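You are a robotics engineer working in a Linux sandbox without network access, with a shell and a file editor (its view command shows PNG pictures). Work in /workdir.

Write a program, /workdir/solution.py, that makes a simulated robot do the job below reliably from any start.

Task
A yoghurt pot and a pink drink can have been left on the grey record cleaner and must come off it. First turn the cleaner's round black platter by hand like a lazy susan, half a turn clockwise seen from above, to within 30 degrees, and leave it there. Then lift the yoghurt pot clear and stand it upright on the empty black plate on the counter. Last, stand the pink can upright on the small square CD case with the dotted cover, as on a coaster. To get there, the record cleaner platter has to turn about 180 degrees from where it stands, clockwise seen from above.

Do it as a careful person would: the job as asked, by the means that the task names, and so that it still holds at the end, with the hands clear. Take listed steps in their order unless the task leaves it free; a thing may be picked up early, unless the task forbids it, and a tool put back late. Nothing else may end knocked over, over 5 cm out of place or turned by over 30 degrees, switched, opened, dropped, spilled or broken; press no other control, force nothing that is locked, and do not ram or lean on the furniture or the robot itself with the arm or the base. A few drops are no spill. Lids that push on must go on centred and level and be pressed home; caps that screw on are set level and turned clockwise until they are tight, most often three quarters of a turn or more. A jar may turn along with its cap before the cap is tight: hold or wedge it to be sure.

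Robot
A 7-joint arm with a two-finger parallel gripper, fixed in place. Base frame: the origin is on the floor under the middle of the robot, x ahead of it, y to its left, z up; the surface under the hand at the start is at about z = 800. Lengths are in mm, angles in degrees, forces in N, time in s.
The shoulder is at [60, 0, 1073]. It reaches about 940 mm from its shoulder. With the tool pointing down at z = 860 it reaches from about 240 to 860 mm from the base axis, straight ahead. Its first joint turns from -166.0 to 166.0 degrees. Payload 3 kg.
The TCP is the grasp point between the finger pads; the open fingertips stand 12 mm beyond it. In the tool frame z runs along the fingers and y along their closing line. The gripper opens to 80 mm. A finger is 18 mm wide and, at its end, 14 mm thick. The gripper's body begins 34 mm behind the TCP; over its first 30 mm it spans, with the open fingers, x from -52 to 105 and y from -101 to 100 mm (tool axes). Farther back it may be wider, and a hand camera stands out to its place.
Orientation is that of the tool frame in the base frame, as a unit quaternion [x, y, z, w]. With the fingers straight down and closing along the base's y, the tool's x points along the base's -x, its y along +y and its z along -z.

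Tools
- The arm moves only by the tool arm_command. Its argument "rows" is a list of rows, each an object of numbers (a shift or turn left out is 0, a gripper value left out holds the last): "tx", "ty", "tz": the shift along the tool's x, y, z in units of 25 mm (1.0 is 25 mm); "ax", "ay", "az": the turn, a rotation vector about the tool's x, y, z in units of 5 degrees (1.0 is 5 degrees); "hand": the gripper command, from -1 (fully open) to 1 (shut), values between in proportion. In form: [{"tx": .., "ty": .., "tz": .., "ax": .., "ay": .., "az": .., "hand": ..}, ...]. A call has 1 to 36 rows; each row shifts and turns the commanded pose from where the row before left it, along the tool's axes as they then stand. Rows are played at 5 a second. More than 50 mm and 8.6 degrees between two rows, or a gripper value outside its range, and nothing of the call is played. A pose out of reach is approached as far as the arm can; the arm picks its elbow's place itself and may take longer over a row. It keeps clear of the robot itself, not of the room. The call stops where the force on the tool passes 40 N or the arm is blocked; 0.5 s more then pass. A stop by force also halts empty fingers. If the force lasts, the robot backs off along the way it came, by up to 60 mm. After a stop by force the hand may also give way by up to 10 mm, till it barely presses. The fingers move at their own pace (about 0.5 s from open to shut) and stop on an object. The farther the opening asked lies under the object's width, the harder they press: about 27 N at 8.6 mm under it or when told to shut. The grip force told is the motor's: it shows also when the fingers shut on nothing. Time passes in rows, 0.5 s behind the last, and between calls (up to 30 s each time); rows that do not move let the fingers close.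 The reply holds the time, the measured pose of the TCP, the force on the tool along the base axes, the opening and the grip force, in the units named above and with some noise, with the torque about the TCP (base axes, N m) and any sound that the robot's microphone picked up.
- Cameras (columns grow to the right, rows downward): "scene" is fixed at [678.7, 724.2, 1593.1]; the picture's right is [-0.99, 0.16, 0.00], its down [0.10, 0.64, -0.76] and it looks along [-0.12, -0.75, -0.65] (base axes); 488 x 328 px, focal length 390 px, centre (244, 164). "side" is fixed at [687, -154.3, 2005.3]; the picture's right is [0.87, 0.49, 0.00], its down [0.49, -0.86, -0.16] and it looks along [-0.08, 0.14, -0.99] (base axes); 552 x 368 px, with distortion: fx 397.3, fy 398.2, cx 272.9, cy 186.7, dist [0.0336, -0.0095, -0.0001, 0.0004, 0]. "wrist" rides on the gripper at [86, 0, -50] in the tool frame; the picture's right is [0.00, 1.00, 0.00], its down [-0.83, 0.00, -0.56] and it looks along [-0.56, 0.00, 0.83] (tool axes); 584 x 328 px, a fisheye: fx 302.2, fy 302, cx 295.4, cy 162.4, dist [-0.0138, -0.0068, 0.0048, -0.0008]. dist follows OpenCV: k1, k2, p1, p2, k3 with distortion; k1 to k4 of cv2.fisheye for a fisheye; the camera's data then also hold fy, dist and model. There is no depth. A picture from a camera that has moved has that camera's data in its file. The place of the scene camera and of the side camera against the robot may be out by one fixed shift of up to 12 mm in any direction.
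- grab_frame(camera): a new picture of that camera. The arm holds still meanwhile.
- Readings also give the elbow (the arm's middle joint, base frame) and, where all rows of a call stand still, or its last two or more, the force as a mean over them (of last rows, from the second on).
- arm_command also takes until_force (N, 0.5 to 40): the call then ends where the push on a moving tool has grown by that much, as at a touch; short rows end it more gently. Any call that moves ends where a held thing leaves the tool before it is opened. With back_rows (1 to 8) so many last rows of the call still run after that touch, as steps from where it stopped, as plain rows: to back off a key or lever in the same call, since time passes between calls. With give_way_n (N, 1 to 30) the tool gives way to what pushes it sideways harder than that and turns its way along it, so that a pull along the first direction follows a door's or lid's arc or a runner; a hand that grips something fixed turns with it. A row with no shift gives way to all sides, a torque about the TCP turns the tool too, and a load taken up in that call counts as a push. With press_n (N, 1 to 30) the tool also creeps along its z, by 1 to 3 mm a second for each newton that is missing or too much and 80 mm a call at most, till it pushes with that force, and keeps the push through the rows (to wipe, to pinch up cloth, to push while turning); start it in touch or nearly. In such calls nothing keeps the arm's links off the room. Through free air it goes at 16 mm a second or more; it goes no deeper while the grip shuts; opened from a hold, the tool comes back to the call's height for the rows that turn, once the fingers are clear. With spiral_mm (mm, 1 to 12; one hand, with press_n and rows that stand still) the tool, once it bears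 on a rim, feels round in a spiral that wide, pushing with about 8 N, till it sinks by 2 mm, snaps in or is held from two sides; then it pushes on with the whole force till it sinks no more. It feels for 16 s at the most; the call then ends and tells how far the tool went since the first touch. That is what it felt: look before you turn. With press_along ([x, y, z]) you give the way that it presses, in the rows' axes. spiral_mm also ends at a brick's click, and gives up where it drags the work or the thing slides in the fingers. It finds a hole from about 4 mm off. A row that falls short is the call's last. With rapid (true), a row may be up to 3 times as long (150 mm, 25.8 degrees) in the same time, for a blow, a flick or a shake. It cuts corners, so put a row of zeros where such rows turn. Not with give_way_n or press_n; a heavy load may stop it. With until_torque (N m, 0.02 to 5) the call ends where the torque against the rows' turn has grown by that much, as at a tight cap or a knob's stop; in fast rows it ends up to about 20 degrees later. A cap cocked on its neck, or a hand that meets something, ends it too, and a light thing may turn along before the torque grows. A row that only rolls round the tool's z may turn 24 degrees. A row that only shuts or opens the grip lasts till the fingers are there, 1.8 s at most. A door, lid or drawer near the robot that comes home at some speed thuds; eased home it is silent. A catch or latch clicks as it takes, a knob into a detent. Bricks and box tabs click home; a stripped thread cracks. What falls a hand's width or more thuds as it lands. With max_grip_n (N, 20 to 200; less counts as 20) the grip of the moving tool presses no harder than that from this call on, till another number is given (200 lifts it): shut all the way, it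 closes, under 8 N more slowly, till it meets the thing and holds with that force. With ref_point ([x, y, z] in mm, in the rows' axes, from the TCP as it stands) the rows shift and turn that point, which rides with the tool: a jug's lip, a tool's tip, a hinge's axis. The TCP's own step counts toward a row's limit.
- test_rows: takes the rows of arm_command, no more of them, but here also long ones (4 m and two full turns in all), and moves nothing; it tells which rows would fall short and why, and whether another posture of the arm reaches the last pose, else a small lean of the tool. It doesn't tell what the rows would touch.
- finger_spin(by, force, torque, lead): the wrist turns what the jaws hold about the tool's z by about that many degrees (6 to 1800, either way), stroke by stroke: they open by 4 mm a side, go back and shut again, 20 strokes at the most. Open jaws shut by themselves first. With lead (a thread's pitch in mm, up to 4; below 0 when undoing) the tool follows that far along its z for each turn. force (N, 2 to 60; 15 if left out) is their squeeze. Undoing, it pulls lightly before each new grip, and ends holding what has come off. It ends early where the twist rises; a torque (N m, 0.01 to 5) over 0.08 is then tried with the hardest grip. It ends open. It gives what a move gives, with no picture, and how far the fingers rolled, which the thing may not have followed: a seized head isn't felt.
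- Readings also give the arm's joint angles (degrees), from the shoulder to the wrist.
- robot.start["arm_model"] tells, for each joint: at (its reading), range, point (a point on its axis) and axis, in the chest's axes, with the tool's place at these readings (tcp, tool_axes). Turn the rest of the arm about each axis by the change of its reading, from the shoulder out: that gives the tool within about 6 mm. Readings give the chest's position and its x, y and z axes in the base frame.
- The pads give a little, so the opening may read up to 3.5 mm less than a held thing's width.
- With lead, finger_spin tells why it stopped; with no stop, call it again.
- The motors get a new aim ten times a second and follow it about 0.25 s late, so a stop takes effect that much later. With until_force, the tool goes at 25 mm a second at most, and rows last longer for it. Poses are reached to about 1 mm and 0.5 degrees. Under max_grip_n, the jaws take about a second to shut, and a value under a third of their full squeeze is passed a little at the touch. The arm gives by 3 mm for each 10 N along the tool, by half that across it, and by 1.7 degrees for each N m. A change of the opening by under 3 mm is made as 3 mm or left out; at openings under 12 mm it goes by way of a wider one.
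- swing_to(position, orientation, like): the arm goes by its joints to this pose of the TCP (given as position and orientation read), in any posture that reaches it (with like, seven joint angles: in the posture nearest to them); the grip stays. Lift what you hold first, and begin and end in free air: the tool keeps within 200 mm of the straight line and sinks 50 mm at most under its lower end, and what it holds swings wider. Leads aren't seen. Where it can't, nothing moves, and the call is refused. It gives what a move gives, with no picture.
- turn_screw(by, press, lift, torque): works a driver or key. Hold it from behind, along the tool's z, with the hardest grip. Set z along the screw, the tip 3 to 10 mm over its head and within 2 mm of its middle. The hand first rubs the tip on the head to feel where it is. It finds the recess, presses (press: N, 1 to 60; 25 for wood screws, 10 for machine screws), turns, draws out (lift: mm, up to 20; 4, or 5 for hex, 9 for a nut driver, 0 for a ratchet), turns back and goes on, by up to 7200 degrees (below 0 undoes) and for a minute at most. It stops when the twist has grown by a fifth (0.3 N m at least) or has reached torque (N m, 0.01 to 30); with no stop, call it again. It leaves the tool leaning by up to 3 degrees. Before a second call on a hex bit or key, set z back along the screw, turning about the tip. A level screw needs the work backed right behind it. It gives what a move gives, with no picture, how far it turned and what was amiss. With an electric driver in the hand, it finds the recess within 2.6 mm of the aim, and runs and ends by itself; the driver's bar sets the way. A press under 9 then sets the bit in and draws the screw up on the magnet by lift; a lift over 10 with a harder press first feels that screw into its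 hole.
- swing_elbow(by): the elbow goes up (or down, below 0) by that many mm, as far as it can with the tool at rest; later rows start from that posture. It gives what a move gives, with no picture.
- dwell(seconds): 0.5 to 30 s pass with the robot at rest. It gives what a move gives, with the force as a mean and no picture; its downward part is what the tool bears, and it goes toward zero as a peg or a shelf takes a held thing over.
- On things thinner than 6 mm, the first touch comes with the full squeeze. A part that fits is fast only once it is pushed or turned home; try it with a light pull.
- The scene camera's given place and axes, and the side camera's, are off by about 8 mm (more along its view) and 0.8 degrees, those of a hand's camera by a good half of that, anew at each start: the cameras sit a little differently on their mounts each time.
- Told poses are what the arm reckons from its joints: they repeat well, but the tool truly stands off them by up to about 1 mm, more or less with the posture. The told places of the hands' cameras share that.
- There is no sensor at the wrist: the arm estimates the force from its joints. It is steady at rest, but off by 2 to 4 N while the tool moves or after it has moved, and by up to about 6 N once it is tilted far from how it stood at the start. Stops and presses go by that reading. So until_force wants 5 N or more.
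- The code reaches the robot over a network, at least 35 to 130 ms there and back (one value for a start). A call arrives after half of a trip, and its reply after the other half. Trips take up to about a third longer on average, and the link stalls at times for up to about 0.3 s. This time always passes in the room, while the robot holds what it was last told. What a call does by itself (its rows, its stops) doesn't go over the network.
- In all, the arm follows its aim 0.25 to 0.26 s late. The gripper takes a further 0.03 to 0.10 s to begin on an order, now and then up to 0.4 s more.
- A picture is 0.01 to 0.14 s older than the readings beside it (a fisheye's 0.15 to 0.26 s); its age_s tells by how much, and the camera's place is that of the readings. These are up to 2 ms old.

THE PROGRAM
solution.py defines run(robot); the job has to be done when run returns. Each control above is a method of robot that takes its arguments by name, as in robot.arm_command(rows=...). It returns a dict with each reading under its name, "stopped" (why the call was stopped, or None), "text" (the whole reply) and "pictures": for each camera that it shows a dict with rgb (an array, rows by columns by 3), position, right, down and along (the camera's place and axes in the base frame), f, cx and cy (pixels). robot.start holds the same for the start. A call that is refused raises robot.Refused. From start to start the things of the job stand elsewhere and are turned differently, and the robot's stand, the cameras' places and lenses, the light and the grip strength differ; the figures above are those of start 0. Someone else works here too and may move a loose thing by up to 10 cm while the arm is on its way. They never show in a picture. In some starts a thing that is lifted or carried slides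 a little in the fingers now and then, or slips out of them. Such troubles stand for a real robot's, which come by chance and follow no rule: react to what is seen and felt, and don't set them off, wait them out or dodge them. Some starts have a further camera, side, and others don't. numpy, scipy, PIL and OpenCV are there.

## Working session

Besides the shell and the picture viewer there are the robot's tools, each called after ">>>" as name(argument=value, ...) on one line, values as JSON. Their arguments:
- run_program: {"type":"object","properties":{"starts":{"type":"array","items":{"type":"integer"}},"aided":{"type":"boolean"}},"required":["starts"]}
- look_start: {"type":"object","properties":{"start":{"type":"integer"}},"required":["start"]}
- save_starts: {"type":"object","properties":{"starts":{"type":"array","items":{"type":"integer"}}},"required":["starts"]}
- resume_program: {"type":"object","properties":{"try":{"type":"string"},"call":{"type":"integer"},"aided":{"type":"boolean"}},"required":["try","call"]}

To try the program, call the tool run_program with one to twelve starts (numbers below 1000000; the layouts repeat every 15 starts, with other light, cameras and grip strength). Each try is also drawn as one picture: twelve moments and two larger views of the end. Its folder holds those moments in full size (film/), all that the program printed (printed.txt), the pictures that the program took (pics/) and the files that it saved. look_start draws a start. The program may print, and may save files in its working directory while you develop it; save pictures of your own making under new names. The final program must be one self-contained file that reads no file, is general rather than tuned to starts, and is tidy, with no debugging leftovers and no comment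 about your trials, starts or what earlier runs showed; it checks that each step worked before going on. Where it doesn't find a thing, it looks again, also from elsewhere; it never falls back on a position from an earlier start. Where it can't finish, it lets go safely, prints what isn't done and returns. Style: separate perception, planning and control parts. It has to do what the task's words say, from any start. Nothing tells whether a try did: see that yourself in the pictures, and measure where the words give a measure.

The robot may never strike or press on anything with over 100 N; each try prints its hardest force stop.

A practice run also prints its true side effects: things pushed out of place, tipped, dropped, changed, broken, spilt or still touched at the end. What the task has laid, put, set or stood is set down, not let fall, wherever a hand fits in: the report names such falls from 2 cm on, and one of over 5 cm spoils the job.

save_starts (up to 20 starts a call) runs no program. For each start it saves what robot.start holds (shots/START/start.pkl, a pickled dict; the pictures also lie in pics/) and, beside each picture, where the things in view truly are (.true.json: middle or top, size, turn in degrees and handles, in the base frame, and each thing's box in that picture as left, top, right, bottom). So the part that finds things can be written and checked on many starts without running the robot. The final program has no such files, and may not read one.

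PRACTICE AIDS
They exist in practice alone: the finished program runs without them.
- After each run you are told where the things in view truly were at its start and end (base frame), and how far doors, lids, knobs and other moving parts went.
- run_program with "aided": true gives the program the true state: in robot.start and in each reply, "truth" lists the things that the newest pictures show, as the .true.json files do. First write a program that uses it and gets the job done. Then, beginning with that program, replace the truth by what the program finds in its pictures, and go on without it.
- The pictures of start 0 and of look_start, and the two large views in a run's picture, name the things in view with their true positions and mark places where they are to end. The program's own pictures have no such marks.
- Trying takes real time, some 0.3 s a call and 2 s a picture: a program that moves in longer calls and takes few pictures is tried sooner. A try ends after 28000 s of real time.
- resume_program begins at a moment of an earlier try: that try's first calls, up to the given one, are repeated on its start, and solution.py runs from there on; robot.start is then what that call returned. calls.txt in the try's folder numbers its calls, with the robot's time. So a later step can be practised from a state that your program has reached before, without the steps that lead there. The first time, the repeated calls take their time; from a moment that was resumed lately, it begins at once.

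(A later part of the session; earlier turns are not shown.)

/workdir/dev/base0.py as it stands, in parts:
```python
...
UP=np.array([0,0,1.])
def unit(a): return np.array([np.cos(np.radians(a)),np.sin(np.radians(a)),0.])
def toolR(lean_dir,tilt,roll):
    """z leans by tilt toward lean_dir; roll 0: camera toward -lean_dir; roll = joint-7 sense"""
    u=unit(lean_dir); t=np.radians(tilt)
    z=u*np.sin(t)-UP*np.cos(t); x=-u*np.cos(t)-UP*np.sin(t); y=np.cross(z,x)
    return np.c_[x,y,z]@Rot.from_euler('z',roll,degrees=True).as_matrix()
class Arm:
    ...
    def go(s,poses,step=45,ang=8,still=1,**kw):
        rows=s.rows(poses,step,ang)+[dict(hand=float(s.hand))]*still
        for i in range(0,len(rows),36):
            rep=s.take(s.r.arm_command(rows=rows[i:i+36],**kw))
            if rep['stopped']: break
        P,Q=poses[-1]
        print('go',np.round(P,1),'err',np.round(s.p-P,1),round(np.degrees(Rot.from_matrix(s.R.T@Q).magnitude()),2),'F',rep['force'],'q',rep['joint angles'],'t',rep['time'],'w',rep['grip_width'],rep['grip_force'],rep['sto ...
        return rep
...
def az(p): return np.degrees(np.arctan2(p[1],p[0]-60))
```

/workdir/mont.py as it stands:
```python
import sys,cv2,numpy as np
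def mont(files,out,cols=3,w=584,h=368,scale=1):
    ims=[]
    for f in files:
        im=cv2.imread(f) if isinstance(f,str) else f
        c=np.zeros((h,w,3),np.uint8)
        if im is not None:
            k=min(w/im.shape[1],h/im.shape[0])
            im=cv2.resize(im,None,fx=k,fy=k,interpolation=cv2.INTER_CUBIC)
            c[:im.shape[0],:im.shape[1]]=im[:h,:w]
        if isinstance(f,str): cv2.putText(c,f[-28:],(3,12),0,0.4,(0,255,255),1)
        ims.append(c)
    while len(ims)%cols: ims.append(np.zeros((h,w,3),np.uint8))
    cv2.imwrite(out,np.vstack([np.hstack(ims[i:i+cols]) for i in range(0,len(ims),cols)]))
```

View /workdir/v/z.png

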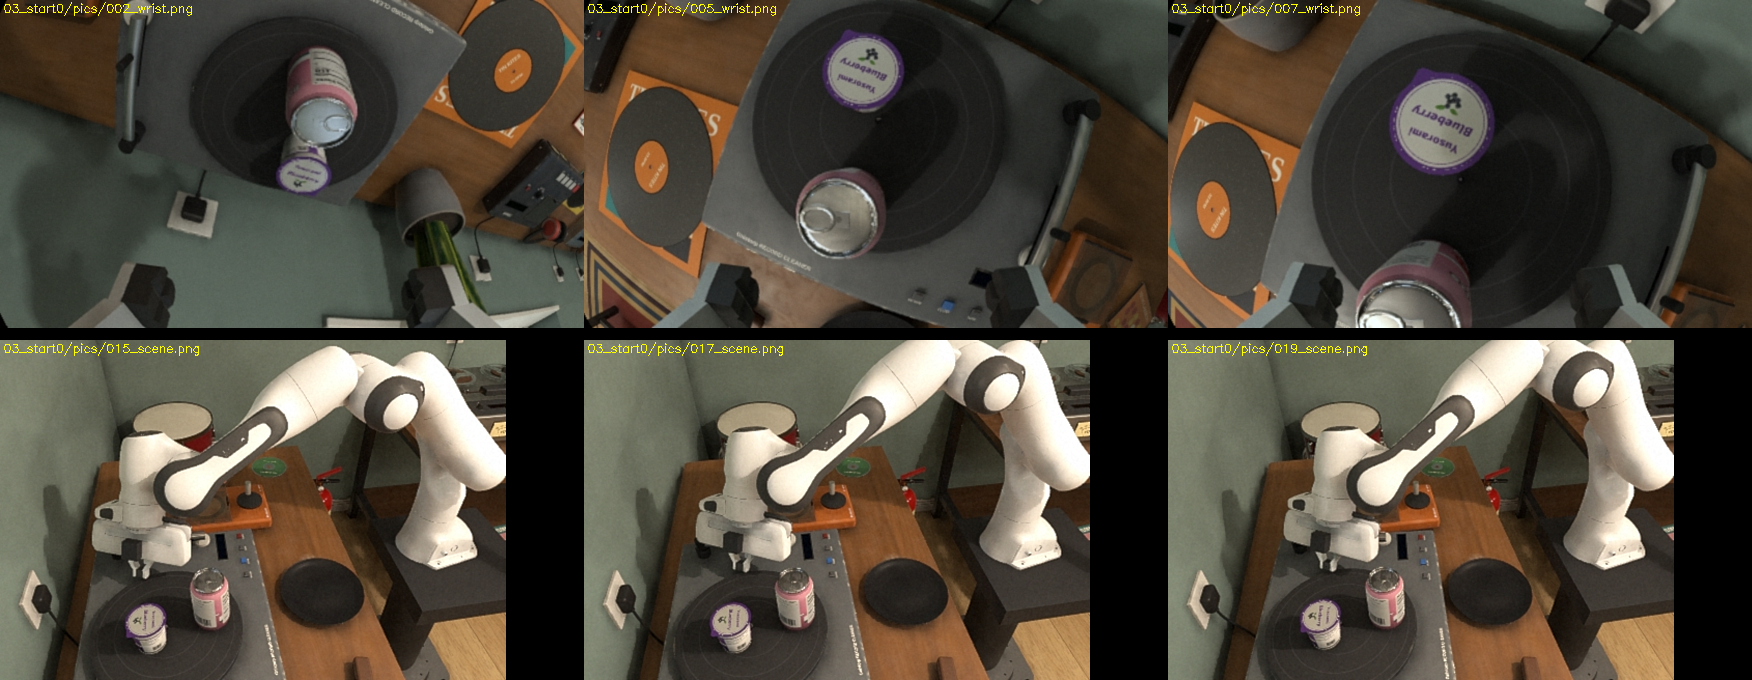

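```bash
cd /workdir; cat > dev/e2.py <<'E'
def run(robot):
    A=Arm(robot); T={t['name']:t for t in robot.start['truth']}
    log=[dict(robot.start)]
    def look(c='wrist'):
        rep=dict(robot.grab_frame(camera=c)); rep['position']=A.rep['position']; rep['orientation']=A.rep['orientation']; log.append(rep)
        for t in rep['truth']: T[t['name']]=t
    C=np.array(T['record cleaner platter']['pivot']); a=az(C)
    S=np.array([60,0,0.]); D=np.linalg.norm((C-S)[:2])
    def at(a,r,z): return S+unit(a)*r+UP*z
    a0=az(A.p); r0=np.linalg.norm((A.p-S)[:2])
    A.go([(at(a0+(a-10-a0)*k,r0+(470-r0)*k,A.p[2]+(1230-A.p[2])*k),toolR(a0+(a-10-a0)*k,-12*k,0)) for k in (.33,.66,1)],still=2); look()
    A.go([(at(a-5,D-220,1230),toolR(a-5,0,-60))],still=2); look()
    A.go([(at(a,D-170,1220),toolR(a,15,-120))],still=2); look()
    A.go([(at(a,D-130,1190),toolR(a,30,-180))],still=2); look()
    A.go([(at(a,D-90,1130),toolR(a,36,-180))],still=2); look()
    K=np.array(T['compact disc case']['centre']); b=az(K); E=np.linalg.norm((K-S)[:2])
    A.go([(at((a+b)/2,D-130,1170),toolR((a+b)/2,30,-180))],still=2); look()
    A.go([(at(b,E-100,1080),toolR(b,40,-180))],still=2); look()
    A.go([(at(b,E-70,980),toolR(b,45,-180))],still=2); look()
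    pickle.dump(log,open('log.pkl','wb'))
E
cat dev/base0.py dev/e2.py > solution.py
```

```text
(no output)
```

>>> run_program(starts=[0,7,3], aided=true)

```text
start 0: the program ran to its end; ended at 20 s after 16 calls; force stops 0; side effects: none; picture: runs/004_start0/film.png
truly, at the start (base frame, mm): record cleaner platter middle [768.0, 290.0, 924.0], turned to -0.0 degrees (shut 0.0, open 360.0); yoghurt pot middle [795.0, 314.0, 966.0], turned 90.0 degrees; side plate middle [418.0, 166.0, 810.0], turned -175.0 degrees; drink can middle [682.0, 283.0, 989.0], turned 21.0 degrees; compact disc case middle [614.0, -391.0, 805.0], turned -122.0 degrees; record cleaner fluid button middle [600.0, 130.0, 913.0], slid to -0.0 (shut 0.0, open 2.0); record cleaner vacuum button middle [600.0, 170.0, 913.0], slid to -0.0 (shut 0.0, open 2.0); record cleaner turn button middle [600.0, 90.0, 913.0], slid to -0.0 (shut 0.0, open 2.0); record cleaner power button middle [600.0, 50.0, 913.0], slid to -0.0 (shut 0.0, open 2.0); record cleaner velvet lips middle [731.0, 65.0, 935.0], slid to -0.0 (shut 0.0, open 4.0); record cleaner suction arm middle [795.0, 65.0, 948.0], turned to 0.0 degrees (shut 0.0, open 50.0)
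truly, at the end (base frame, mm): record cleaner platter middle [768.0, 290.0, 924.0], turned to -0.0 degrees (shut 0.0, open 360.0); yoghurt pot middle [795.0, 314.0, 966.0], turned 90.0 degrees; side plate middle [418.0, 166.0, 810.0], turned -175.0 degrees; drink can middle [682.0, 283.0, 989.0], turned 21.0 degrees; compact disc case middle [614.0, -391.0, 805.0], turned -122.0 degrees; disc middle [440.0, -380.0, 801.0], turned -16.0 degrees; disc polisher crank middle [542.0, -165.0, 850.0], turned to 0.0 degrees (shut 0.0, open 360.0); disc polisher middle [620.0, -160.0, 820.0], turned -90.0 degrees; disc polisher lid middle [669.0, -160.0, 842.0], turned to -0.0 degrees (shut 0.0, open 105.0); record cleaner power button middle [600.0, 50.0, 913.0], slid to -0.0 (shut 0.0, open 2.0); record cleaner turn button middle [600.0, 90.0, 913.0], slid to -0.0 (shut 0.0, open 2.0)
truly, parts that move: record cleaner platter turns from 0 (shut) to 360 (open) degrees: -0 at the start, -0 to -0 on the way, -0 at the end; record cleaner fluid button slides from 0 (shut) to 2 (open) mm: -0 at the start, -0 to -0 on the way, -0 at the end; record cleaner vacuum button slides from 0 (shut) to 2 (open) mm: -0 at the start, -0 to -0 on the way, -0 at the end; record cleaner turn button slides from 0 (shut) to 2 (open) mm: -0 at the start, -0 to -0 on the way, -0 at the end; record cleaner power button slides from 0 (shut) to 2 (open) mm: -0 at the start, -0 to -0 on the way, -0 at the end; record cleaner velvet lips slides from 0 (shut) to 4 (open) mm: -0 at the start, -0 to -0 on the way, -0 at the end; record cleaner suction arm turns from 0 (shut) to 50 (open) degrees: 0 at the start, 0 to 0 on the way, 0 at the end; disc polisher lid turns from 0 (shut) to 105 (open) degrees: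 -0 at the start, -0 to -0 on the way, -0 at the end
go [ 519.3   99.9 1230. ] err [-0.2  0.5 -0.3] 0.13 F [2.9, 2.4, -0.6] q [13.9, -7.9, -1.5, 102.3, -0.2, 97.7, 0.3] t 2.0 w 80.0 0.2 None
go [ 580.5  161.9 1230. ] err [ 0.3 -0.1  0. ] 0.37 F [-0.8, 0.1, -1.4] q [18.1, -2.9, -0.7, 98.5, -0.3, 84.2, -59.9] t 5.0 w 80.0 0.0 None
go [ 610.7  225.6 1220. ] err [ 0.  -0.1  0. ] 0.26 F [-0.1, 1.0, 0.4] q [21.4, -3.3, 0.7, 104.9, 0.2, 63.5, -120.0] t 7.9 w 80.0 0.2 None
go [ 647.7  240.7 1190. ] err [-0.2 -0.2  0.1] 0.3 F [-1.3, 0.7, 1.7] q [22.8, -2.6, -0.6, 114.7, 0.0, 37.8, -180.2] t 10.6 w 80.0 0.1 None
go [ 684.7  255.9 1130. ] err [-0.1  0.4  0.1] 0.44 F [-0.3, 1.4, 0.3] q [22.6, 5.6, -0.3, 116.3, -0.1, 22.3, -179.5] t 12.2 w 80.0 0.1 None
go [ 691.   -71.6 1170. ] err [ 1.2 -0.5  0.7] 0.2 F [-1.3, 1.0, -1.6] q [7.2, -1.8, -13.6, 116.5, -0.8, 35.0, -179.6] t 14.9 w 80.0 0.0 None
go [ 532.3 -333.3 1080. ] err [-0.1 -0.2  1.4] 0.12 F [1.4, 1.8, -0.7] q [-10.1, -6.8, -26.9, 140.9, -14.4, 5.3, -169.0] t 17.7 w 80.0 0.1 None
go [ 556.8 -350.6  980. ] err [-0.   0.2 -0.6] 0.27 F [0.5, -0.7, 0.5] q [-52.3, 13.1, 22.0, 139.0, 21.7, -17.4, -201.2] t 19.8 w 80.0 0.1 None

start 7: the program ran to its end; ended at 20 s after 16 calls; force stops 0; side effects: none; picture: runs/004_start7/film.png
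truly, at the start (base frame, mm): record cleaner platter middle [338.0, 748.0, 924.0], turned to 0.0 degrees (shut 0.0, open 360.0); yoghurt pot middle [377.0, 800.0, 966.0], turned -96.0 degrees; side plate middle [165.0, 375.0, 810.0], turned 44.0 degrees; drink can middle [253.0, 733.0, 989.0], turned -59.0 degrees; compact disc case middle [884.0, 387.0, 805.0], turned -153.0 degrees; record cleaner power button middle [389.0, 460.0, 913.0], slid to -0.0 (shut 0.0, open 2.0); disc polisher crank middle [500.0, 266.0, 850.0], turned to 0.0 degrees (shut 0.0, open 360.0); record cleaner turn button middle [361.0, 488.0, 913.0], slid to -0.0 (shut 0.0, open 2.0); disc polisher lid middle [586.0, 360.0, 842.0], turned to -0.0 degrees (shut 0.0, open 105.0); record cleaner velvet lips middle [471.0, 563.0, 935.0], slid to -0.0 (shut 0.0, open 4.0); disc polisher middle [552.0, 325.0, 820.0], turned -45.0 degrees; record cleaner fluid button middle [332.0, 516.0, 913.0], slid to -0.0 (shut 0.0, open 2.0); record cleaner suction arm middle [516.0, 608.0, 948.0], turned to 0.0 degrees (shut 0.0, open 50.0); record cleaner vacuum button middle [304.0, 544.0, 913.0], slid to -0.0 (shut 0.0, open 2.0)
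truly, at the end (base frame, mm): record cleaner platter middle [338.0, 748.0, 924.0], turned to 0.0 degrees (shut 0.0, open 360.0); yoghurt pot middle [377.0, 800.0, 966.0], turned -96.0 degrees; side plate middle [165.0, 375.0, 810.0], turned 44.0 degrees; drink can middle [253.0, 733.0, 989.0], turned -59.0 degrees; compact disc case middle [884.0, 387.0, 805.0], turned -153.0 degrees; disc polisher lid middle [586.0, 360.0, 842.0], turned to -0.0 degrees (shut 0.0, open 105.0); disc polisher middle [552.0, 325.0, 820.0], turned -45.0 degrees; disc polisher crank middle [500.0, 266.0, 850.0], turned to 0.0 degrees (shut 0.0, open 360.0); record cleaner suction arm middle [516.0, 608.0, 948.0], turned to 0.0 degrees (shut 0.0, open 50.0); disc middle [580.0, 42.0, 801.0], turned 29.0 degrees
truly, parts that move: record cleaner platter turns from 0 (shut) to 360 (open) degrees: 0 at the start, 0 to 0 on the way, 0 at the end; record cleaner power button slides from 0 (shut) to 2 (open) mm: -0 at the start, -0 to -0 on the way, -0 at the end; disc polisher crank turns from 0 (shut) to 360 (open) degrees: 0 at the start, 0 to 0 on the way, 0 at the end; record cleaner turn button slides from 0 (shut) to 2 (open) mm: -0 at the start, -0 to -0 on the way, -0 at the end; disc polisher lid turns from 0 (shut) to 105 (open) degrees: -0 at the start, -0 to -0 on the way, -0 at the end; record cleaner velvet lips slides from 0 (shut) to 4 (open) mm: -0 at the start, -0 to -0 on the way, -0 at the end; record cleaner fluid button slides from 0 (shut) to 2 (open) mm: -0 at the start, -0 to -0 on the way, -0 at the end; record cleaner suction arm turns from 0 (shut) to 50 (open) degrees: 0 at the start, 0 to 0 on the way, 0 at the end
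go [ 297.8  405.4 1230. ] err [-0.1 -0.2  0. ] 0.29 F [0.7, 1.3, 0.3] q [47.0, -7.9, 11.6, 102.0, 1.3, 98.1, -1.3] t 3.0 w 80.0 0.0 None
go [ 307.8  522.2 1230. ] err [0.2 0.5 0.2] 0.26 F [-0.6, -0.7, -1.2] q [50.2, 3.4, 15.0, 91.0, -1.0, 85.5, -59.6] t 5.9 w 80.0 0.2 None
go [ 278.8  588.6 1220. ] err [-0.1 -0.2  0.5] 0.14 F [-0.8, -2.0, -0.4] q [50.7, 2.7, 19.5, 97.7, -1.1, 64.7, -119.1] t 8.8 w 80.0 0.0 None
go [ 292.7  626.1 1190. ] err [-0.   0.1  0. ] 0.5 F [-1.8, -0.4, -0.4] q [48.5, 3.3, 21.6, 107.8, -2.5, 38.9, -178.1] t 11.4 w 80.0 0.1 None
go [ 306.6  663.6 1130. ] err [-0.3 -0.2 -0.8] 0.26 F [-1.8, 0.4, 0.4] q [53.6, 11.5, 16.7, 109.1, -6.4, 24.1, -175.9] t 12.9 w 80.0 0.0 None
go [ 512.3  491.6 1170. ] err [0.1 0.4 0.7] 0.31 F [-0.9, 0.3, -2.1] q [38.9, 3.9, 8.7, 109.6, -0.6, 36.5, -179.8] t 15.4 w 80.0 0.0 None
go [ 793.5  344.5 1080. ] err [-0.5 -1.6 -0.2] 0.4 F [-0.7, 0.1, -0.6] q [26.3, 31.3, -1.5, 88.3, 1.2, 20.8, -180.9] t 18.1 w 80.0 0.0 None
go [820.6 357.2 980. ] err [-0.5  0.1  0.3] 0.47 F [-1.3, 0.3, -2.0] q [26.5, 44.5, -1.5, 84.4, 2.4, 5.7, -181.1] t 19.8 w 80.0 0.0 None

start 3: the program ran to its end; ended at 22 s after 16 calls; force stops 0; side effects: none; picture: runs/004_start3/film.png
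truly, at the start (base frame, mm): record cleaner platter middle [373.0, 783.0, 924.0], turned to 0.0 degrees (shut 0.0, open 360.0); yoghurt pot middle [398.0, 855.0, 966.0], turned 168.0 degrees; side plate middle [312.0, 391.0, 810.0], turned -132.0 degrees; drink can middle [286.0, 800.0, 989.0], turned 121.0 degrees; compact disc case middle [742.0, 170.0, 805.0], turned -61.0 degrees
truly, at the end (base frame, mm): record cleaner platter middle [373.0, 783.0, 924.0], turned to 0.0 degrees (shut 0.0, open 360.0); yoghurt pot middle [398.0, 855.0, 966.0], turned 168.0 degrees; side plate middle [312.0, 391.0, 810.0], turned -132.0 degrees; drink can middle [286.0, 800.0, 989.0], turned 121.0 degrees; compact disc case middle [742.0, 170.0, 805.0], turned -61.0 degrees; disc middle [615.0, 78.0, 801.0], turned 29.0 degrees; disc polisher crank middle [536.0, 302.0, 850.0], turned to 0.0 degrees (shut 0.0, open 360.0); disc polisher middle [587.0, 361.0, 820.0], turned -45.0 degrees; disc polisher lid middle [621.0, 395.0, 842.0], turned to -0.0 degrees (shut 0.0, open 105.0); record cleaner power button middle [424.0, 495.0, 913.0], slid to -0.0 (shut 0.0, open 2.0)
truly, parts that move: record cleaner platter turns from 0 (shut) to 360 (open) degrees: 0 at the start, 0 to 0 on the way, 0 at the end; record cleaner power button slides from 0 (shut) to 2 (open) mm: -0 at the start, -0 to -0 on the way, -0 at the end; record cleaner turn button slides from 0 (shut) to 2 (open) mm: -0 at the start, -0 to -0 on the way, -0 at the end; record cleaner fluid button slides from 0 (shut) to 2 (open) mm: -0 at the start, -0 to -0 on the way, -0 at the end; record cleaner vacuum button slides from 0 (shut) to 2 (open) mm: -0 at the start, -0 to -0 on the way, -0 at the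 end; record cleaner velvet lips slides from 0 (shut) to 4 (open) mm: -0 at the start, -0 to -0 on the way, -0 at the end; record cleaner suction arm turns from 0 (shut) to 50 (open) degrees: 0 at the start, 0 to 0 on the way, 0 at the end; disc polisher lid turns from 0 (shut) to 105 (open) degrees: -0 at the start, -0 to -0 on the way, -0 at the end
go [ 307.6  399.5 1230. ] err [-0.4 -0.2 -0.1] 0.05 F [2.1, 0.6, 0.4] q [67.1, -8.1, -8.1, 102.3, -0.9, 97.7, 0.9] t 4.6 w 79.9 0.1 None
go [ 340.9  556.4 1230. ] err [0.8 0.3 0. ] 0.27 F [0.8, 0.0, 0.1] q [71.1, 12.7, -9.4, 78.9, 2.2, 88.5, -61.4] t 7.6 w 79.9 0.2 None
go [ 309.9  625.1 1220. ] err [ 0.  -0.4 -0.1] 0.06 F [0.5, 1.9, 1.2] q [68.6, 11.2, -0.5, 86.5, 0.2, 67.3, -120.1] t 10.6 w 79.9 0.0 None
go [ 324.7  662.3 1190. ] err [0.3 0.3 0.2] 0.15 F [0.3, 0.4, 0.7] q [62.7, 11.5, 6.1, 96.6, -2.0, 42.1, -178.7] t 13.3 w 79.9 0.1 None
go [ 339.6  699.4 1130. ] err [-1.1 -0.  -0.3] 0.07 F [0.8, 1.1, 0.9] q [65.6, 18.9, 3.0, 98.0, -2.2, 27.2, -178.5] t 14.9 w 79.9 0.0 None
go [ 597.4  468.9 1170. ] err [ 0.5 -0.5  0.2] 0.21 F [-1.3, 1.0, 0.6] q [49.8, 12.1, -9.5, 98.8, 3.3, 39.5, -182.2] t 17.7 w 79.9 0.1 None
go [ 645.   145.8 1080. ] err [-0.2  0.7 -0.3] 0.34 F [-0.3, 1.1, 0.3] q [34.9, -2.3, -21.2, 136.7, -3.7, 5.2, -177.1] t 20.4 w 79.9 0.1 None
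go [674.1 153.1 980. ] err [0.1 0.3 0.2] 0.34 F [-1.2, 1.5, 1.1] q [5.9, 15.4, 11.9, 134.4, 17.7, -15.1, -196.7] t 22.3 w 79.9 0.0 None
```

```bash
cd /workdir; python3 -c "
from mont import *
import glob
a=sorted(glob.glob('runs/004_start7/pics/*wrist.png'))[1:]
b=sorted(glob.glob('runs/004_start0/pics/*wrist.png'))[1:]
mont(a+[b[0]],'v/z.png',cols=3,h=330)"
```

```text
(no output)
```

View /workdir/v/z.png

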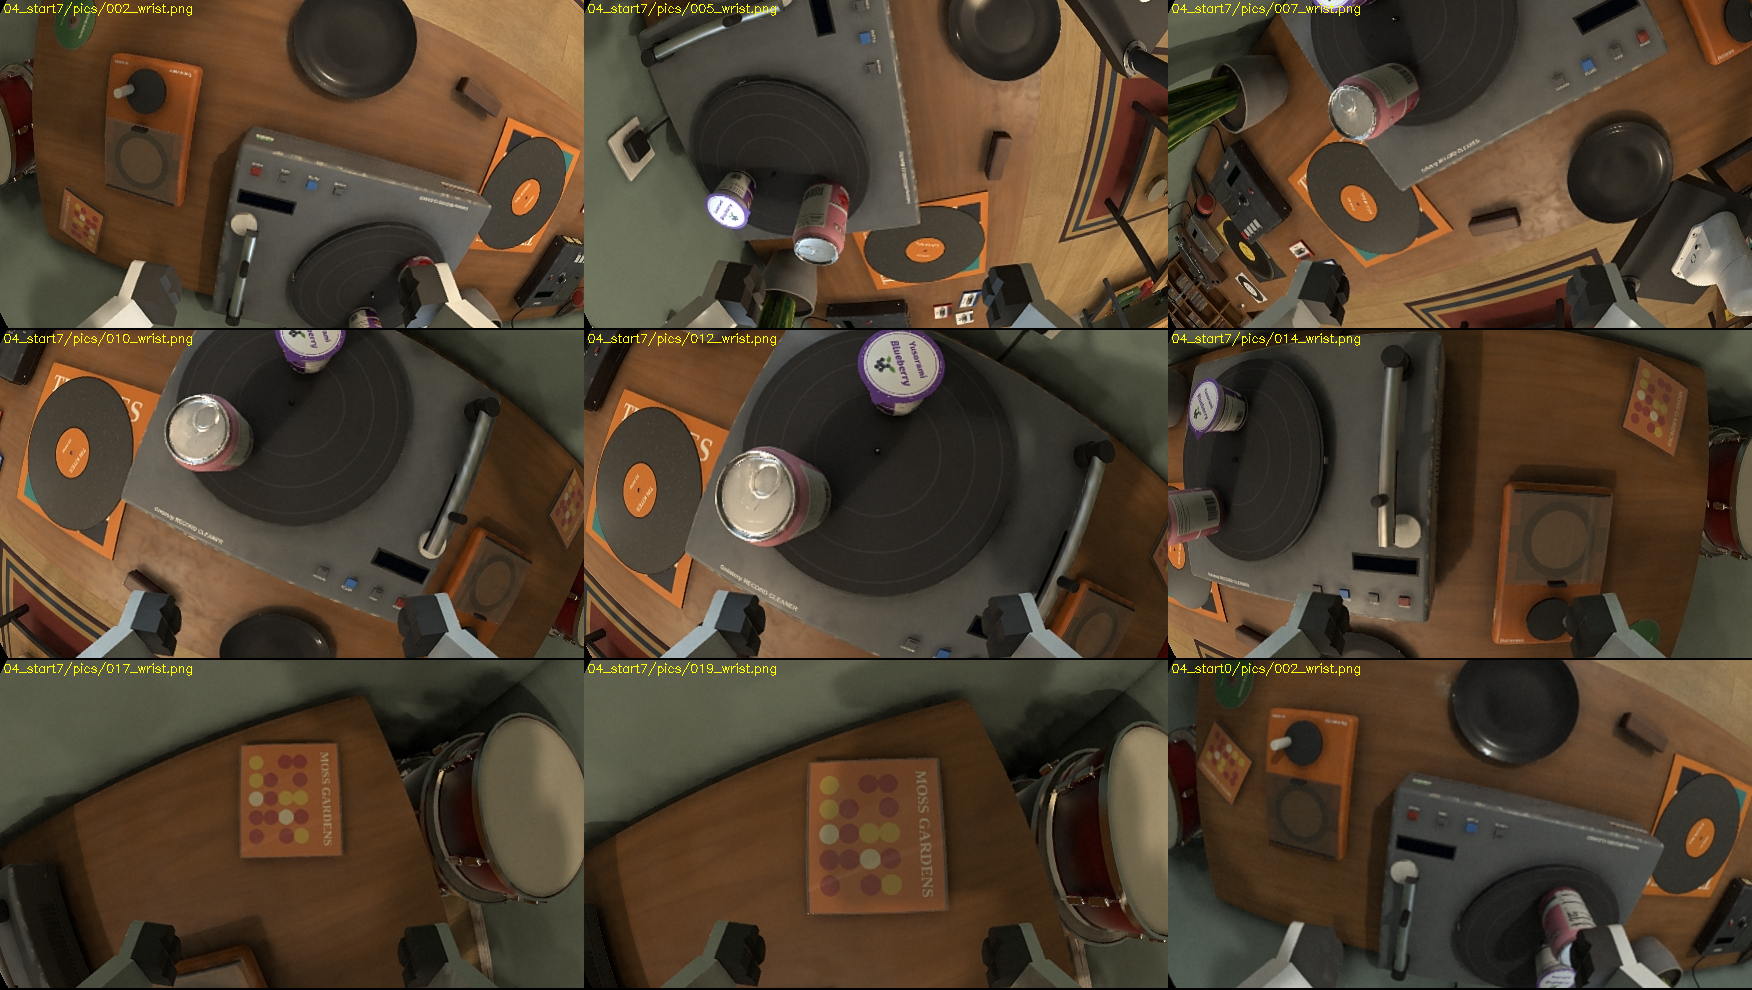

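```bash
cd /workdir; cat > dev/p0_head.py <<'E'
"""Turn the record cleaner's platter half a turn, then clear the pot and the can off it.

Parts: what is known of the things, geometry, perception, planning, control, the job.
Lengths are in mm, angles in degrees, forces in N; places are in the robot's base frame.
"""
import itertools
from dataclasses import dataclass, replace

import cv2
import numpy as np
from scipy.optimize import least_squares
from scipy.spatial.transform import Rotation

E
cat > dev/cam.py <<'E'
import itertools
import cv2, numpy as np
from scipy.optimize import least_squares
from scipy.spatial.transform import Rotation
class View:
    def __init__(self, picture, mount=None):
        self.picture=picture
        self.rgb=np.asarray(picture['rgb'],np.float32)
        self.told_origin=np.array(picture['position'],float)
        self.told_axes=Rotation.from_matrix(np.column_stack([picture[k] for k in ('right','down','along')])).as_matrix()
        self.focal=np.array([picture['f'],picture.get('fy',picture['f'])])
        self.centre=np.array([picture['cx'],picture['cy']])
        self.model=picture.get('model'); self.dist=np.array(picture.get('dist',np.zeros(5)),float)
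        self.remount(np.zeros(6) if mount is None else mount)
    def remount(self,m):
        self.origin=self.told_origin+self.told_axes@m[:3]
        self.axes=self.told_axes@Rotation.from_rotvec(m[3:],degrees=True).as_matrix()
    def project(self,P):
        x,y,z=np.moveaxis((np.asarray(P,float)-self.origin)@self.axes,-1,0)
        k=self.dist
        if self.model=='fisheye':
            r=np.hypot(x,y)+1e-9; t=np.arctan2(r,z); s=t*t
            g=t*(1+s*(k[0]+s*(k[1]+s*(k[2]+s*k[3]))))/r
            u,v=x*g,y*g; ok=t<1.4
        else:
            x,y=x/np.maximum(z,1e-3),y/np.maximum(z,1e-3); s=np.minimum(x*x+y*y,4)
            g=1+s*(k[0]+s*(k[1]+s*k[4]))
            u=x*g+2*k[2]*x*y+k[3]*(s+2*x*x); v=y*g+k[2]*(s+2*y*y)+2*k[3]*x*y
            ok=(z>0)&(s<2)
        return np.where(ok[...,None],np.stack([u,v],-1)*self.focal+self.centre+OFF,-99.)
    def ortho(self,c,half,z,res):
        n=int(round(half/res)); a=np.arange(-n,n+1)*res
        X,Y=np.meshgrid(c[0]+a,c[1]+a); P=np.stack([X,Y,np.full_like(X,z)],-1)
        uv=self.project(P).astype(np.float32)
        im=cv2.remap(self.rgb,uv,None,cv2.INTER_CUBIC)
        h,w=self.rgb.shape[:2]
        ok=(uv[...,0]>2)&(uv[...,0]<w-3)&(uv[...,1]>2)&(uv[...,1]<h-3)
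        return im,ok,P
OFF=-0.5
def feats(v,z=830,res=1.3):
    d=v.axes[:,2]; c=v.origin+d*(z-v.origin[2])/d[2]
    im,ok,P=v.ortho(c,520,z,res)
    g=cv2.cvtColor(np.clip(im,0,255).astype(np.uint8),cv2.COLOR_RGB2GRAY)
    g=(255*(g/255.)**0.6).astype(np.uint8)
    ok=cv2.erode(ok.astype(np.uint8),np.ones((9,9)))
    kp,de=cv2.SIFT_create(1200,contrastThreshold=0.015,enable_precise_upscale=True).detectAndCompute(g,ok)
    xy=np.array([k.pt for k in kp])*res+P[0,0,:2]
    r=(np.c_[xy,np.full(len(xy),z)]-v.origin)@v.axes
    return r/np.linalg.norm(r,axis=1,keepdims=True),de
def calibrate(views,verbose=True):
    F=[feats(v) for v in views]; M=[]
    for i,j in itertools.combinations(range(len(views)),2):
        if np.linalg.norm(views[i].origin-views[j].origin)<40: continue
        for a,b in cv2.BFMatcher().knnMatch(F[i][1],F[j][1],k=2):
            if a.distance<0.75*b.distance: M.append((i,j,*F[i][0][a.queryIdx],*F[j][0][a.trainIdx]))
    M=np.array(M); I,J=M[:,0].astype(int),M[:,1].astype(int)
    O=np.array([v.told_origin for v in views]); A=np.array([v.told_axes for v in views])
    def meet(m):
        o=O+A@m[:3]; R=A@Rotation.from_rotvec(m[3:],degrees=True).as_matrix()
        a=np.einsum('nij,nj->ni',R[I],M[:,2:5]); b=np.einsum('nij,nj->ni',R[J],M[:,5:8])
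        n=np.cross(a,b); s=np.linalg.norm(n,axis=1); n/=s[:,None]; w=o[J]-o[I]
        ta=(np.cross(w,b)*n).sum(1)/s; tb=(np.cross(w,a)*n).sum(1)/s
        return (w*n).sum(1)/np.hypot(ta,tb)*300,o[I]+a*ta[:,None],s
    e,P,s=meet(np.zeros(6)); keep=(abs(e)<15)&(P[:,2]>740)&(P[:,2]<1060)&(s>0.08)
    m=np.zeros(6)
    for sc in (4,1,0.4):
        r=least_squares(lambda m:np.r_[meet(m)[0][keep],m[:3]/20,m[3:]/2],m,loss='cauchy',f_scale=sc); m=r.x
    e,P,s=meet(m); good=keep&(abs(e)<1)
    if verbose: print(len(M),keep.sum(),good.sum(),'rms',np.round(np.std(e[good]),2),'m',np.round(m,2),'sd',np.round(0.4*np.sqrt(np.diag(np.linalg.inv(r.jac.T@r.jac))),2))
    return m,P[good]
E
cat > dev/t1.py <<'E'
import sys,pickle,time; sys.path.insert(0,'dev')
import cam; from cam import *
for s in (0,7,3):
    log=pickle.load(open(f'runs/004_start{s}/log.pkl','rb'))
    for off in (-0.5,0):
      cam.OFF=off
      V=[View(r['pictures']['wrist']) for r in log]
      for sub in (range(9),range(6),[1,2,3,4])[:3 if off else 1]:
        t=time.time(); m,P=calibrate([V[i] for i in sub]); 
        z=P[:,2]; print('    z', [np.round(np.median(z[abs(z-h)<8]),1) for h in (802,910,999)],round(time.time()-t,1))
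E
python3 dev/t1.py
```

```text
1934 791 629 rms 0.35 m [ 3.53 -2.71  9.06  0.25 -0.3  -0.04] sd [0.2  0.33 0.4  0.04 0.02 0.03]
    z [np.float64(807.5), np.float64(909.9), np.float64(999.0)] 2.2
1109 654 535 rms 0.35 m [ 3.53 -2.81  8.82  0.21 -0.3  -0.06] sd [0.23 0.47 0.47 0.04 0.02 0.05]
    z [np.float64(807.3), np.float64(910.3), np.float64(999.4)] 1.3
406 260 214 rms 0.34 m [ 3.56 -1.52  8.18  0.22 -0.28 -0.1 ] sd [0.68 2.05 2.08 0.06 0.05 0.12]
    z [np.float64(808.3), np.float64(913.1), np.float64(1003.3)] 0.8
1912 783 618 rms 0.34 m [ 3.48 -2.47  9.23  0.19 -0.2  -0.06] sd [0.2  0.35 0.39 0.04 0.02 0.03]
    z [np.float64(807.0), np.float64(910.0), np.float64(999.2)] 2.0
2166 674 540 rms 0.31 m [ 2.6  -4.32  2.41 -0.32  0.13 -0.34] sd [0.18 0.32 0.48 0.03 0.02 0.02]
    z [np.float64(808.9), np.float64(913.0), np.float64(1001.5)] 2.2
1082 427 340 rms 0.29 m [ 1.86 -5.4   4.75 -0.27  0.18 -0.4 ] sd [0.29 0.59 0.84 0.04 0.02 0.04]
    z [np.float64(805.7), np.float64(908.5), np.float64(998.6)] 1.4
486 251 205 rms 0.28 m [ 2.44 -4.36  3.57 -0.29  0.15 -0.37] sd [0.55 1.94 1.98 0.05 0.04 0.1 ]
    z [np.float64(808.2), np.float64(911.8), np.float64(993.5)] 0.9
2184 691 551 rms 0.3 m [ 2.67 -4.44  2.73 -0.41  0.22 -0.34] sd [0.18 0.31 0.46 0.03 0.02 0.02]
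    z [np.float64(808.4), np.float64(912.1), np.float64(1001.0)] 2.1
1830 731 576 rms 0.34 m [ 1.44  4.48  9.37 -0.15  0.1  -0.75] sd [0.29 0.34 0.59 0.04 0.02 0.03]
    z [np.float64(807.8), np.float64(910.9), np.float64(995.5)] 1.8
940 523 415 rms 0.36 m [ 1.13  4.05  9.85 -0.15  0.11 -0.59] sd [0.35 0.44 0.72 0.04 0.03 0.06]
    z [np.float64(807.0), np.float64(910.3), np.float64(995.3)] 1.2
398 249 187 rms 0.33 m [ 1.75  6.11  7.15 -0.18  0.08 -0.62] sd [0.51 1.66 2.19 0.06 0.04 0.13]
    z [np.float64(805.9), np.float64(915.6), np.float64(nan)] 0.8
1769 714 562 rms 0.32 m [ 1.38  4.71  9.25 -0.2   0.2  -0.76] sd [0.26 0.31 0.57 0.04 0.02 0.03]
    z [np.float64(807.8), np.float64(911.0), np.float64(995.2)] 1.8
numpy/_core/fromnumeric.py:3860: RuntimeWarning: Mean of empty slice.
  return _methods._mean(a, axis=axis, dtype=dtype,
numpy/_core/_methods.py:144: RuntimeWarning: invalid value encountered in scalar divide
  ret = ret.dtype.type(ret / rcount)
```

```bash
cd /workdir; cat > dev/t2.py <<'E'
import sys,pickle,time; sys.path.insert(0,'dev'); sys.path.insert(0,'.')
import cam; from cam import *; from mont import mont
out=[]
for s in (0,7):
    log=pickle.load(open(f'runs/004_start{s}/log.pkl','rb'))
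    T={t['name']:t for r in log for t in r['truth']}
    V=[View(r['pictures']['wrist']) for r in log]
    m,P=calibrate(V)
    for v in V: v.remount(m)
    def show(i,name,z,half,radii):
        c=T[name]['centre']; res=half/210
        im,ok,P=V[i].ortho(c,half,z,res)
        im=(255*(np.clip(im,0,255)/255)**0.65).astype(np.uint8)[:,:,::-1].copy()
        for r in radii:
            for a in range(0,360,10): cv2.circle(im,(int(round(210+r/res*np.cos(np.radians(a)))),int(round(210+r/res*np.sin(np.radians(a))))),1,(0,255,0),-1)
        cv2.drawMarker(im,(210,210),(0,255,0),0,8)
        if not radii:
            b=cv2.boxPoints(((210,210),(142/res,125/res),T[name]['yaw']))
            for p in b: cv2.drawMarker(im,tuple(np.round(p).astype(int).tolist()),(0,255,0),0,10)
        out.append(im)
    show(5,'record cleaner platter',932,170,[150]); show(5,'yoghurt pot',999,50,[34]); show(5,'drink can',1047,50,[27,33]); show(1,'side plate',820,120,[99]); show(8,'compact disc case',810,105,[])
mont(out,'v/z.png',cols=5,w=380,h=380)
E
python3 dev/t2.py
```

```text
1934 791 629 rms 0.35 m [ 3.53 -2.71  9.06  0.25 -0.3  -0.04] sd [0.2  0.33 0.4  0.04 0.02 0.03]
2166 674 540 rms 0.31 m [ 2.6  -4.32  2.41 -0.32  0.13 -0.34] sd [0.18 0.32 0.48 0.03 0.02 0.02]
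```

View /workdir/v/z.png

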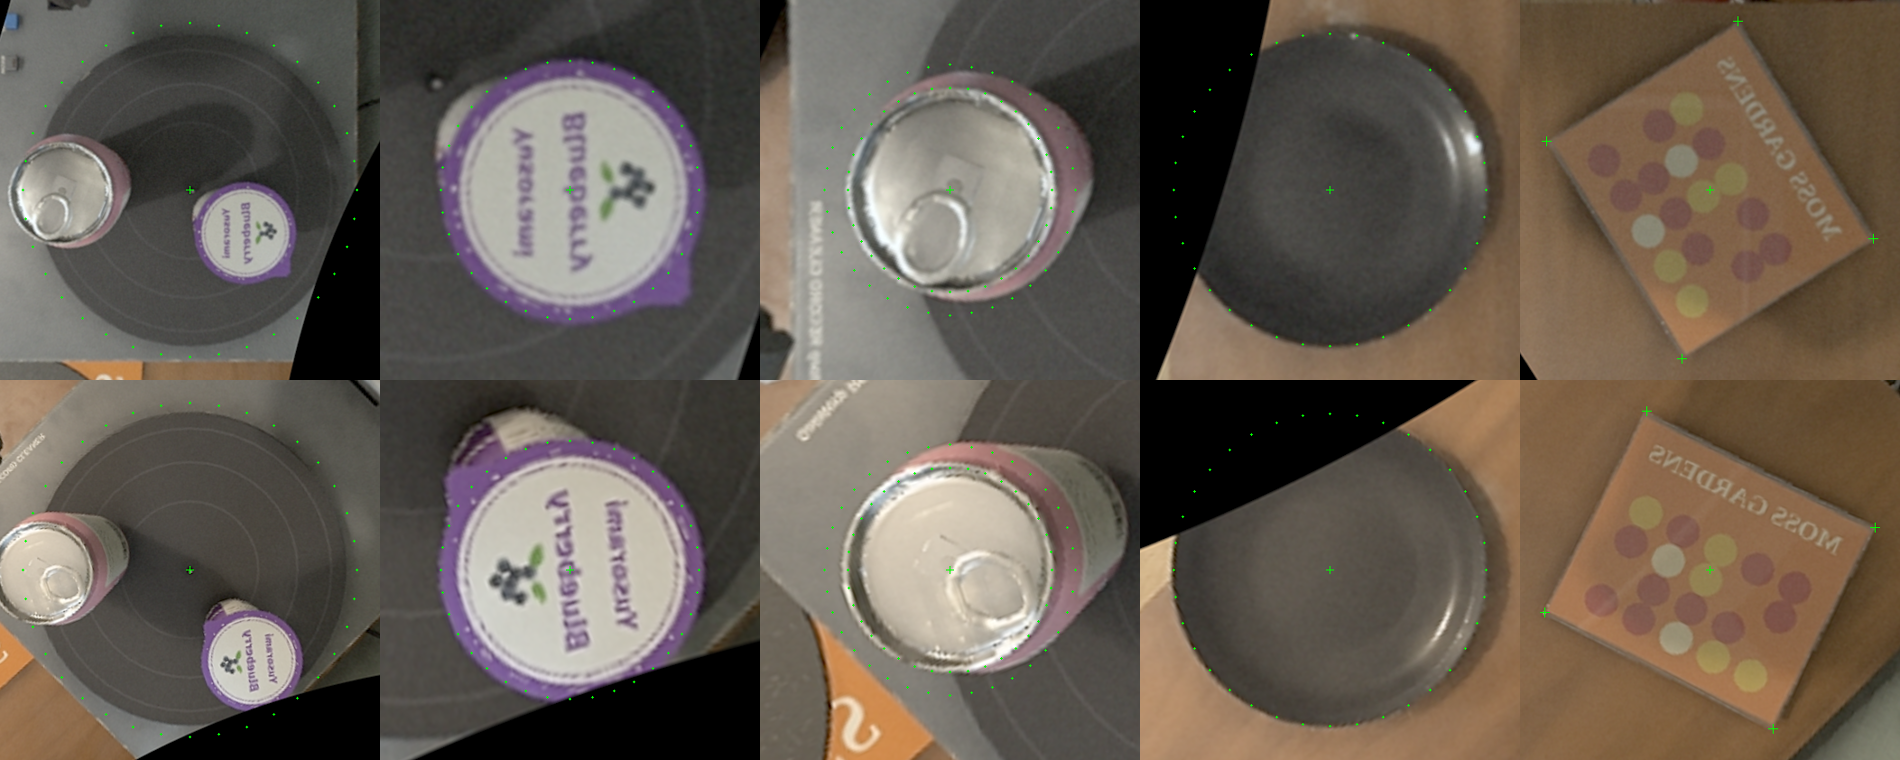

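```bash
cd /workdir; cat > dev/t3.py <<'E'
import sys,pickle,time,json; sys.path.insert(0,'dev'); sys.path.insert(0,'.')
import cam; from cam import *; from mont import mont
out=[]
def unit(a): return np.array([np.cos(np.radians(a)),np.sin(np.radians(a)),0.])
log=pickle.load(open(f'runs/004_start7/log.pkl','rb'))
T={t['name']:t for r in log for t in r['truth']}
V=[View(r['pictures']['wrist']) for r in log]
m,P=calibrate(V)
for v in V: v.remount(m)
def elev(v,c,d,half,z0,z1,res):
    if d is None:
        w=np.array(c)-v.origin; d=unit(np.degrees(np.arctan2(w[1],w[0]))-90)
    a=np.arange(-half,half,res); z=np.arange(z1,z0,-res)
    P=np.array([c[0],c[1],0])+a[None,:,None]*d+z[:,None,None]*np.array([0,0,1.])
    im=cv2.remap(v.rgb,v.project(P).astype(np.float32),None,cv2.INTER_CUBIC)
    im=(255*(np.clip(im,0,255)/255)**0.65).astype(np.uint8)[:,:,::-1].copy()
    for zz in range(int(z0)//20*20,int(z1),20):
        y=int((z1-zz)/res); cv2.putText(im,str(zz),(0,y),0,0.4,(0,255,0))
        for x in range(-int(half)//20*20,int(half),20): cv2.circle(im,(int((x+half)/res),y),1,(0,255,0),-1)
    out.append(im)
C=np.array(T['record cleaner platter']['pivot']); u=unit(45); l=unit(135)
elev(V[4],C-225*l+30*u,u,120,900,1020,0.45); elev(V[0],C-225*l+30*u,u,120,900,1020,0.45)
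elev(V[1],T['disc polisher crank']['centre'],None,80,800,920,0.45)
elev(V[2],T['drink can']['centre'],None,60,910,1070,0.45)
elev(V[2],T['yoghurt pot']['centre'],None,60,910,1030,0.35)
d=pickle.load(open('shots/2/start.pkl','rb')); elev(View(d['pictures']['scene']),[325,635,0],None,60,910,1070,0.45)
mont(out,'v/z.png',cols=3,w=540,h=360)
# the dark box on the wall, from overhead cameras
def ray(s,px,cy):
    d=pickle.load(open(f'shots/{s}/start.pkl','rb')); v=View(d['pictures']['side'])
    t={t['name']:t for t in json.load(open(f'shots/{s}/pics/000_side.true.json'))['things']}
    r=v.axes@np.r_[(np.array(px)-v.centre)/v.focal,1]; R=np.c_[unit(cy),unit(cy+90),[0,0,1]]
    c=np.array(t['record cleaner platter']['pivot']); c[2]=0
    return (v.origin-c)@R,r@R/np.linalg.norm(r)
for rs in ([ray(0,(414,251),0),ray(2,(434,229),45),ray(4,(408,170),45)],[ray(0,(357,368),0),ray(2,(435,328),45),ray(4,(380,290),45)][1:]):
    A=sum(np.eye(3)-np.outer(d,d) for o,d in rs); b=sum((np.eye(3)-np.outer(d,d))@o for o,d in rs); print(np.linalg.solve(A,b),[np.round(o) for o,d in rs])
E
python3 dev/t3.py
```

```text
2166 674 540 rms 0.31 m [ 2.6  -4.32  2.41 -0.32  0.13 -0.34] sd [0.18 0.32 0.48 0.03 0.02 0.02]
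[  68.02515051 -352.78135788 1528.34717861] [array([ -81., -444., 2005.]), array([-167., -290., 2028.]), array([-112., -450., 2008.])]
[ 120.4019485  -542.20178626 1420.03736503] [array([-167., -290., 2028.]), array([-112., -450., 2008.])]
```

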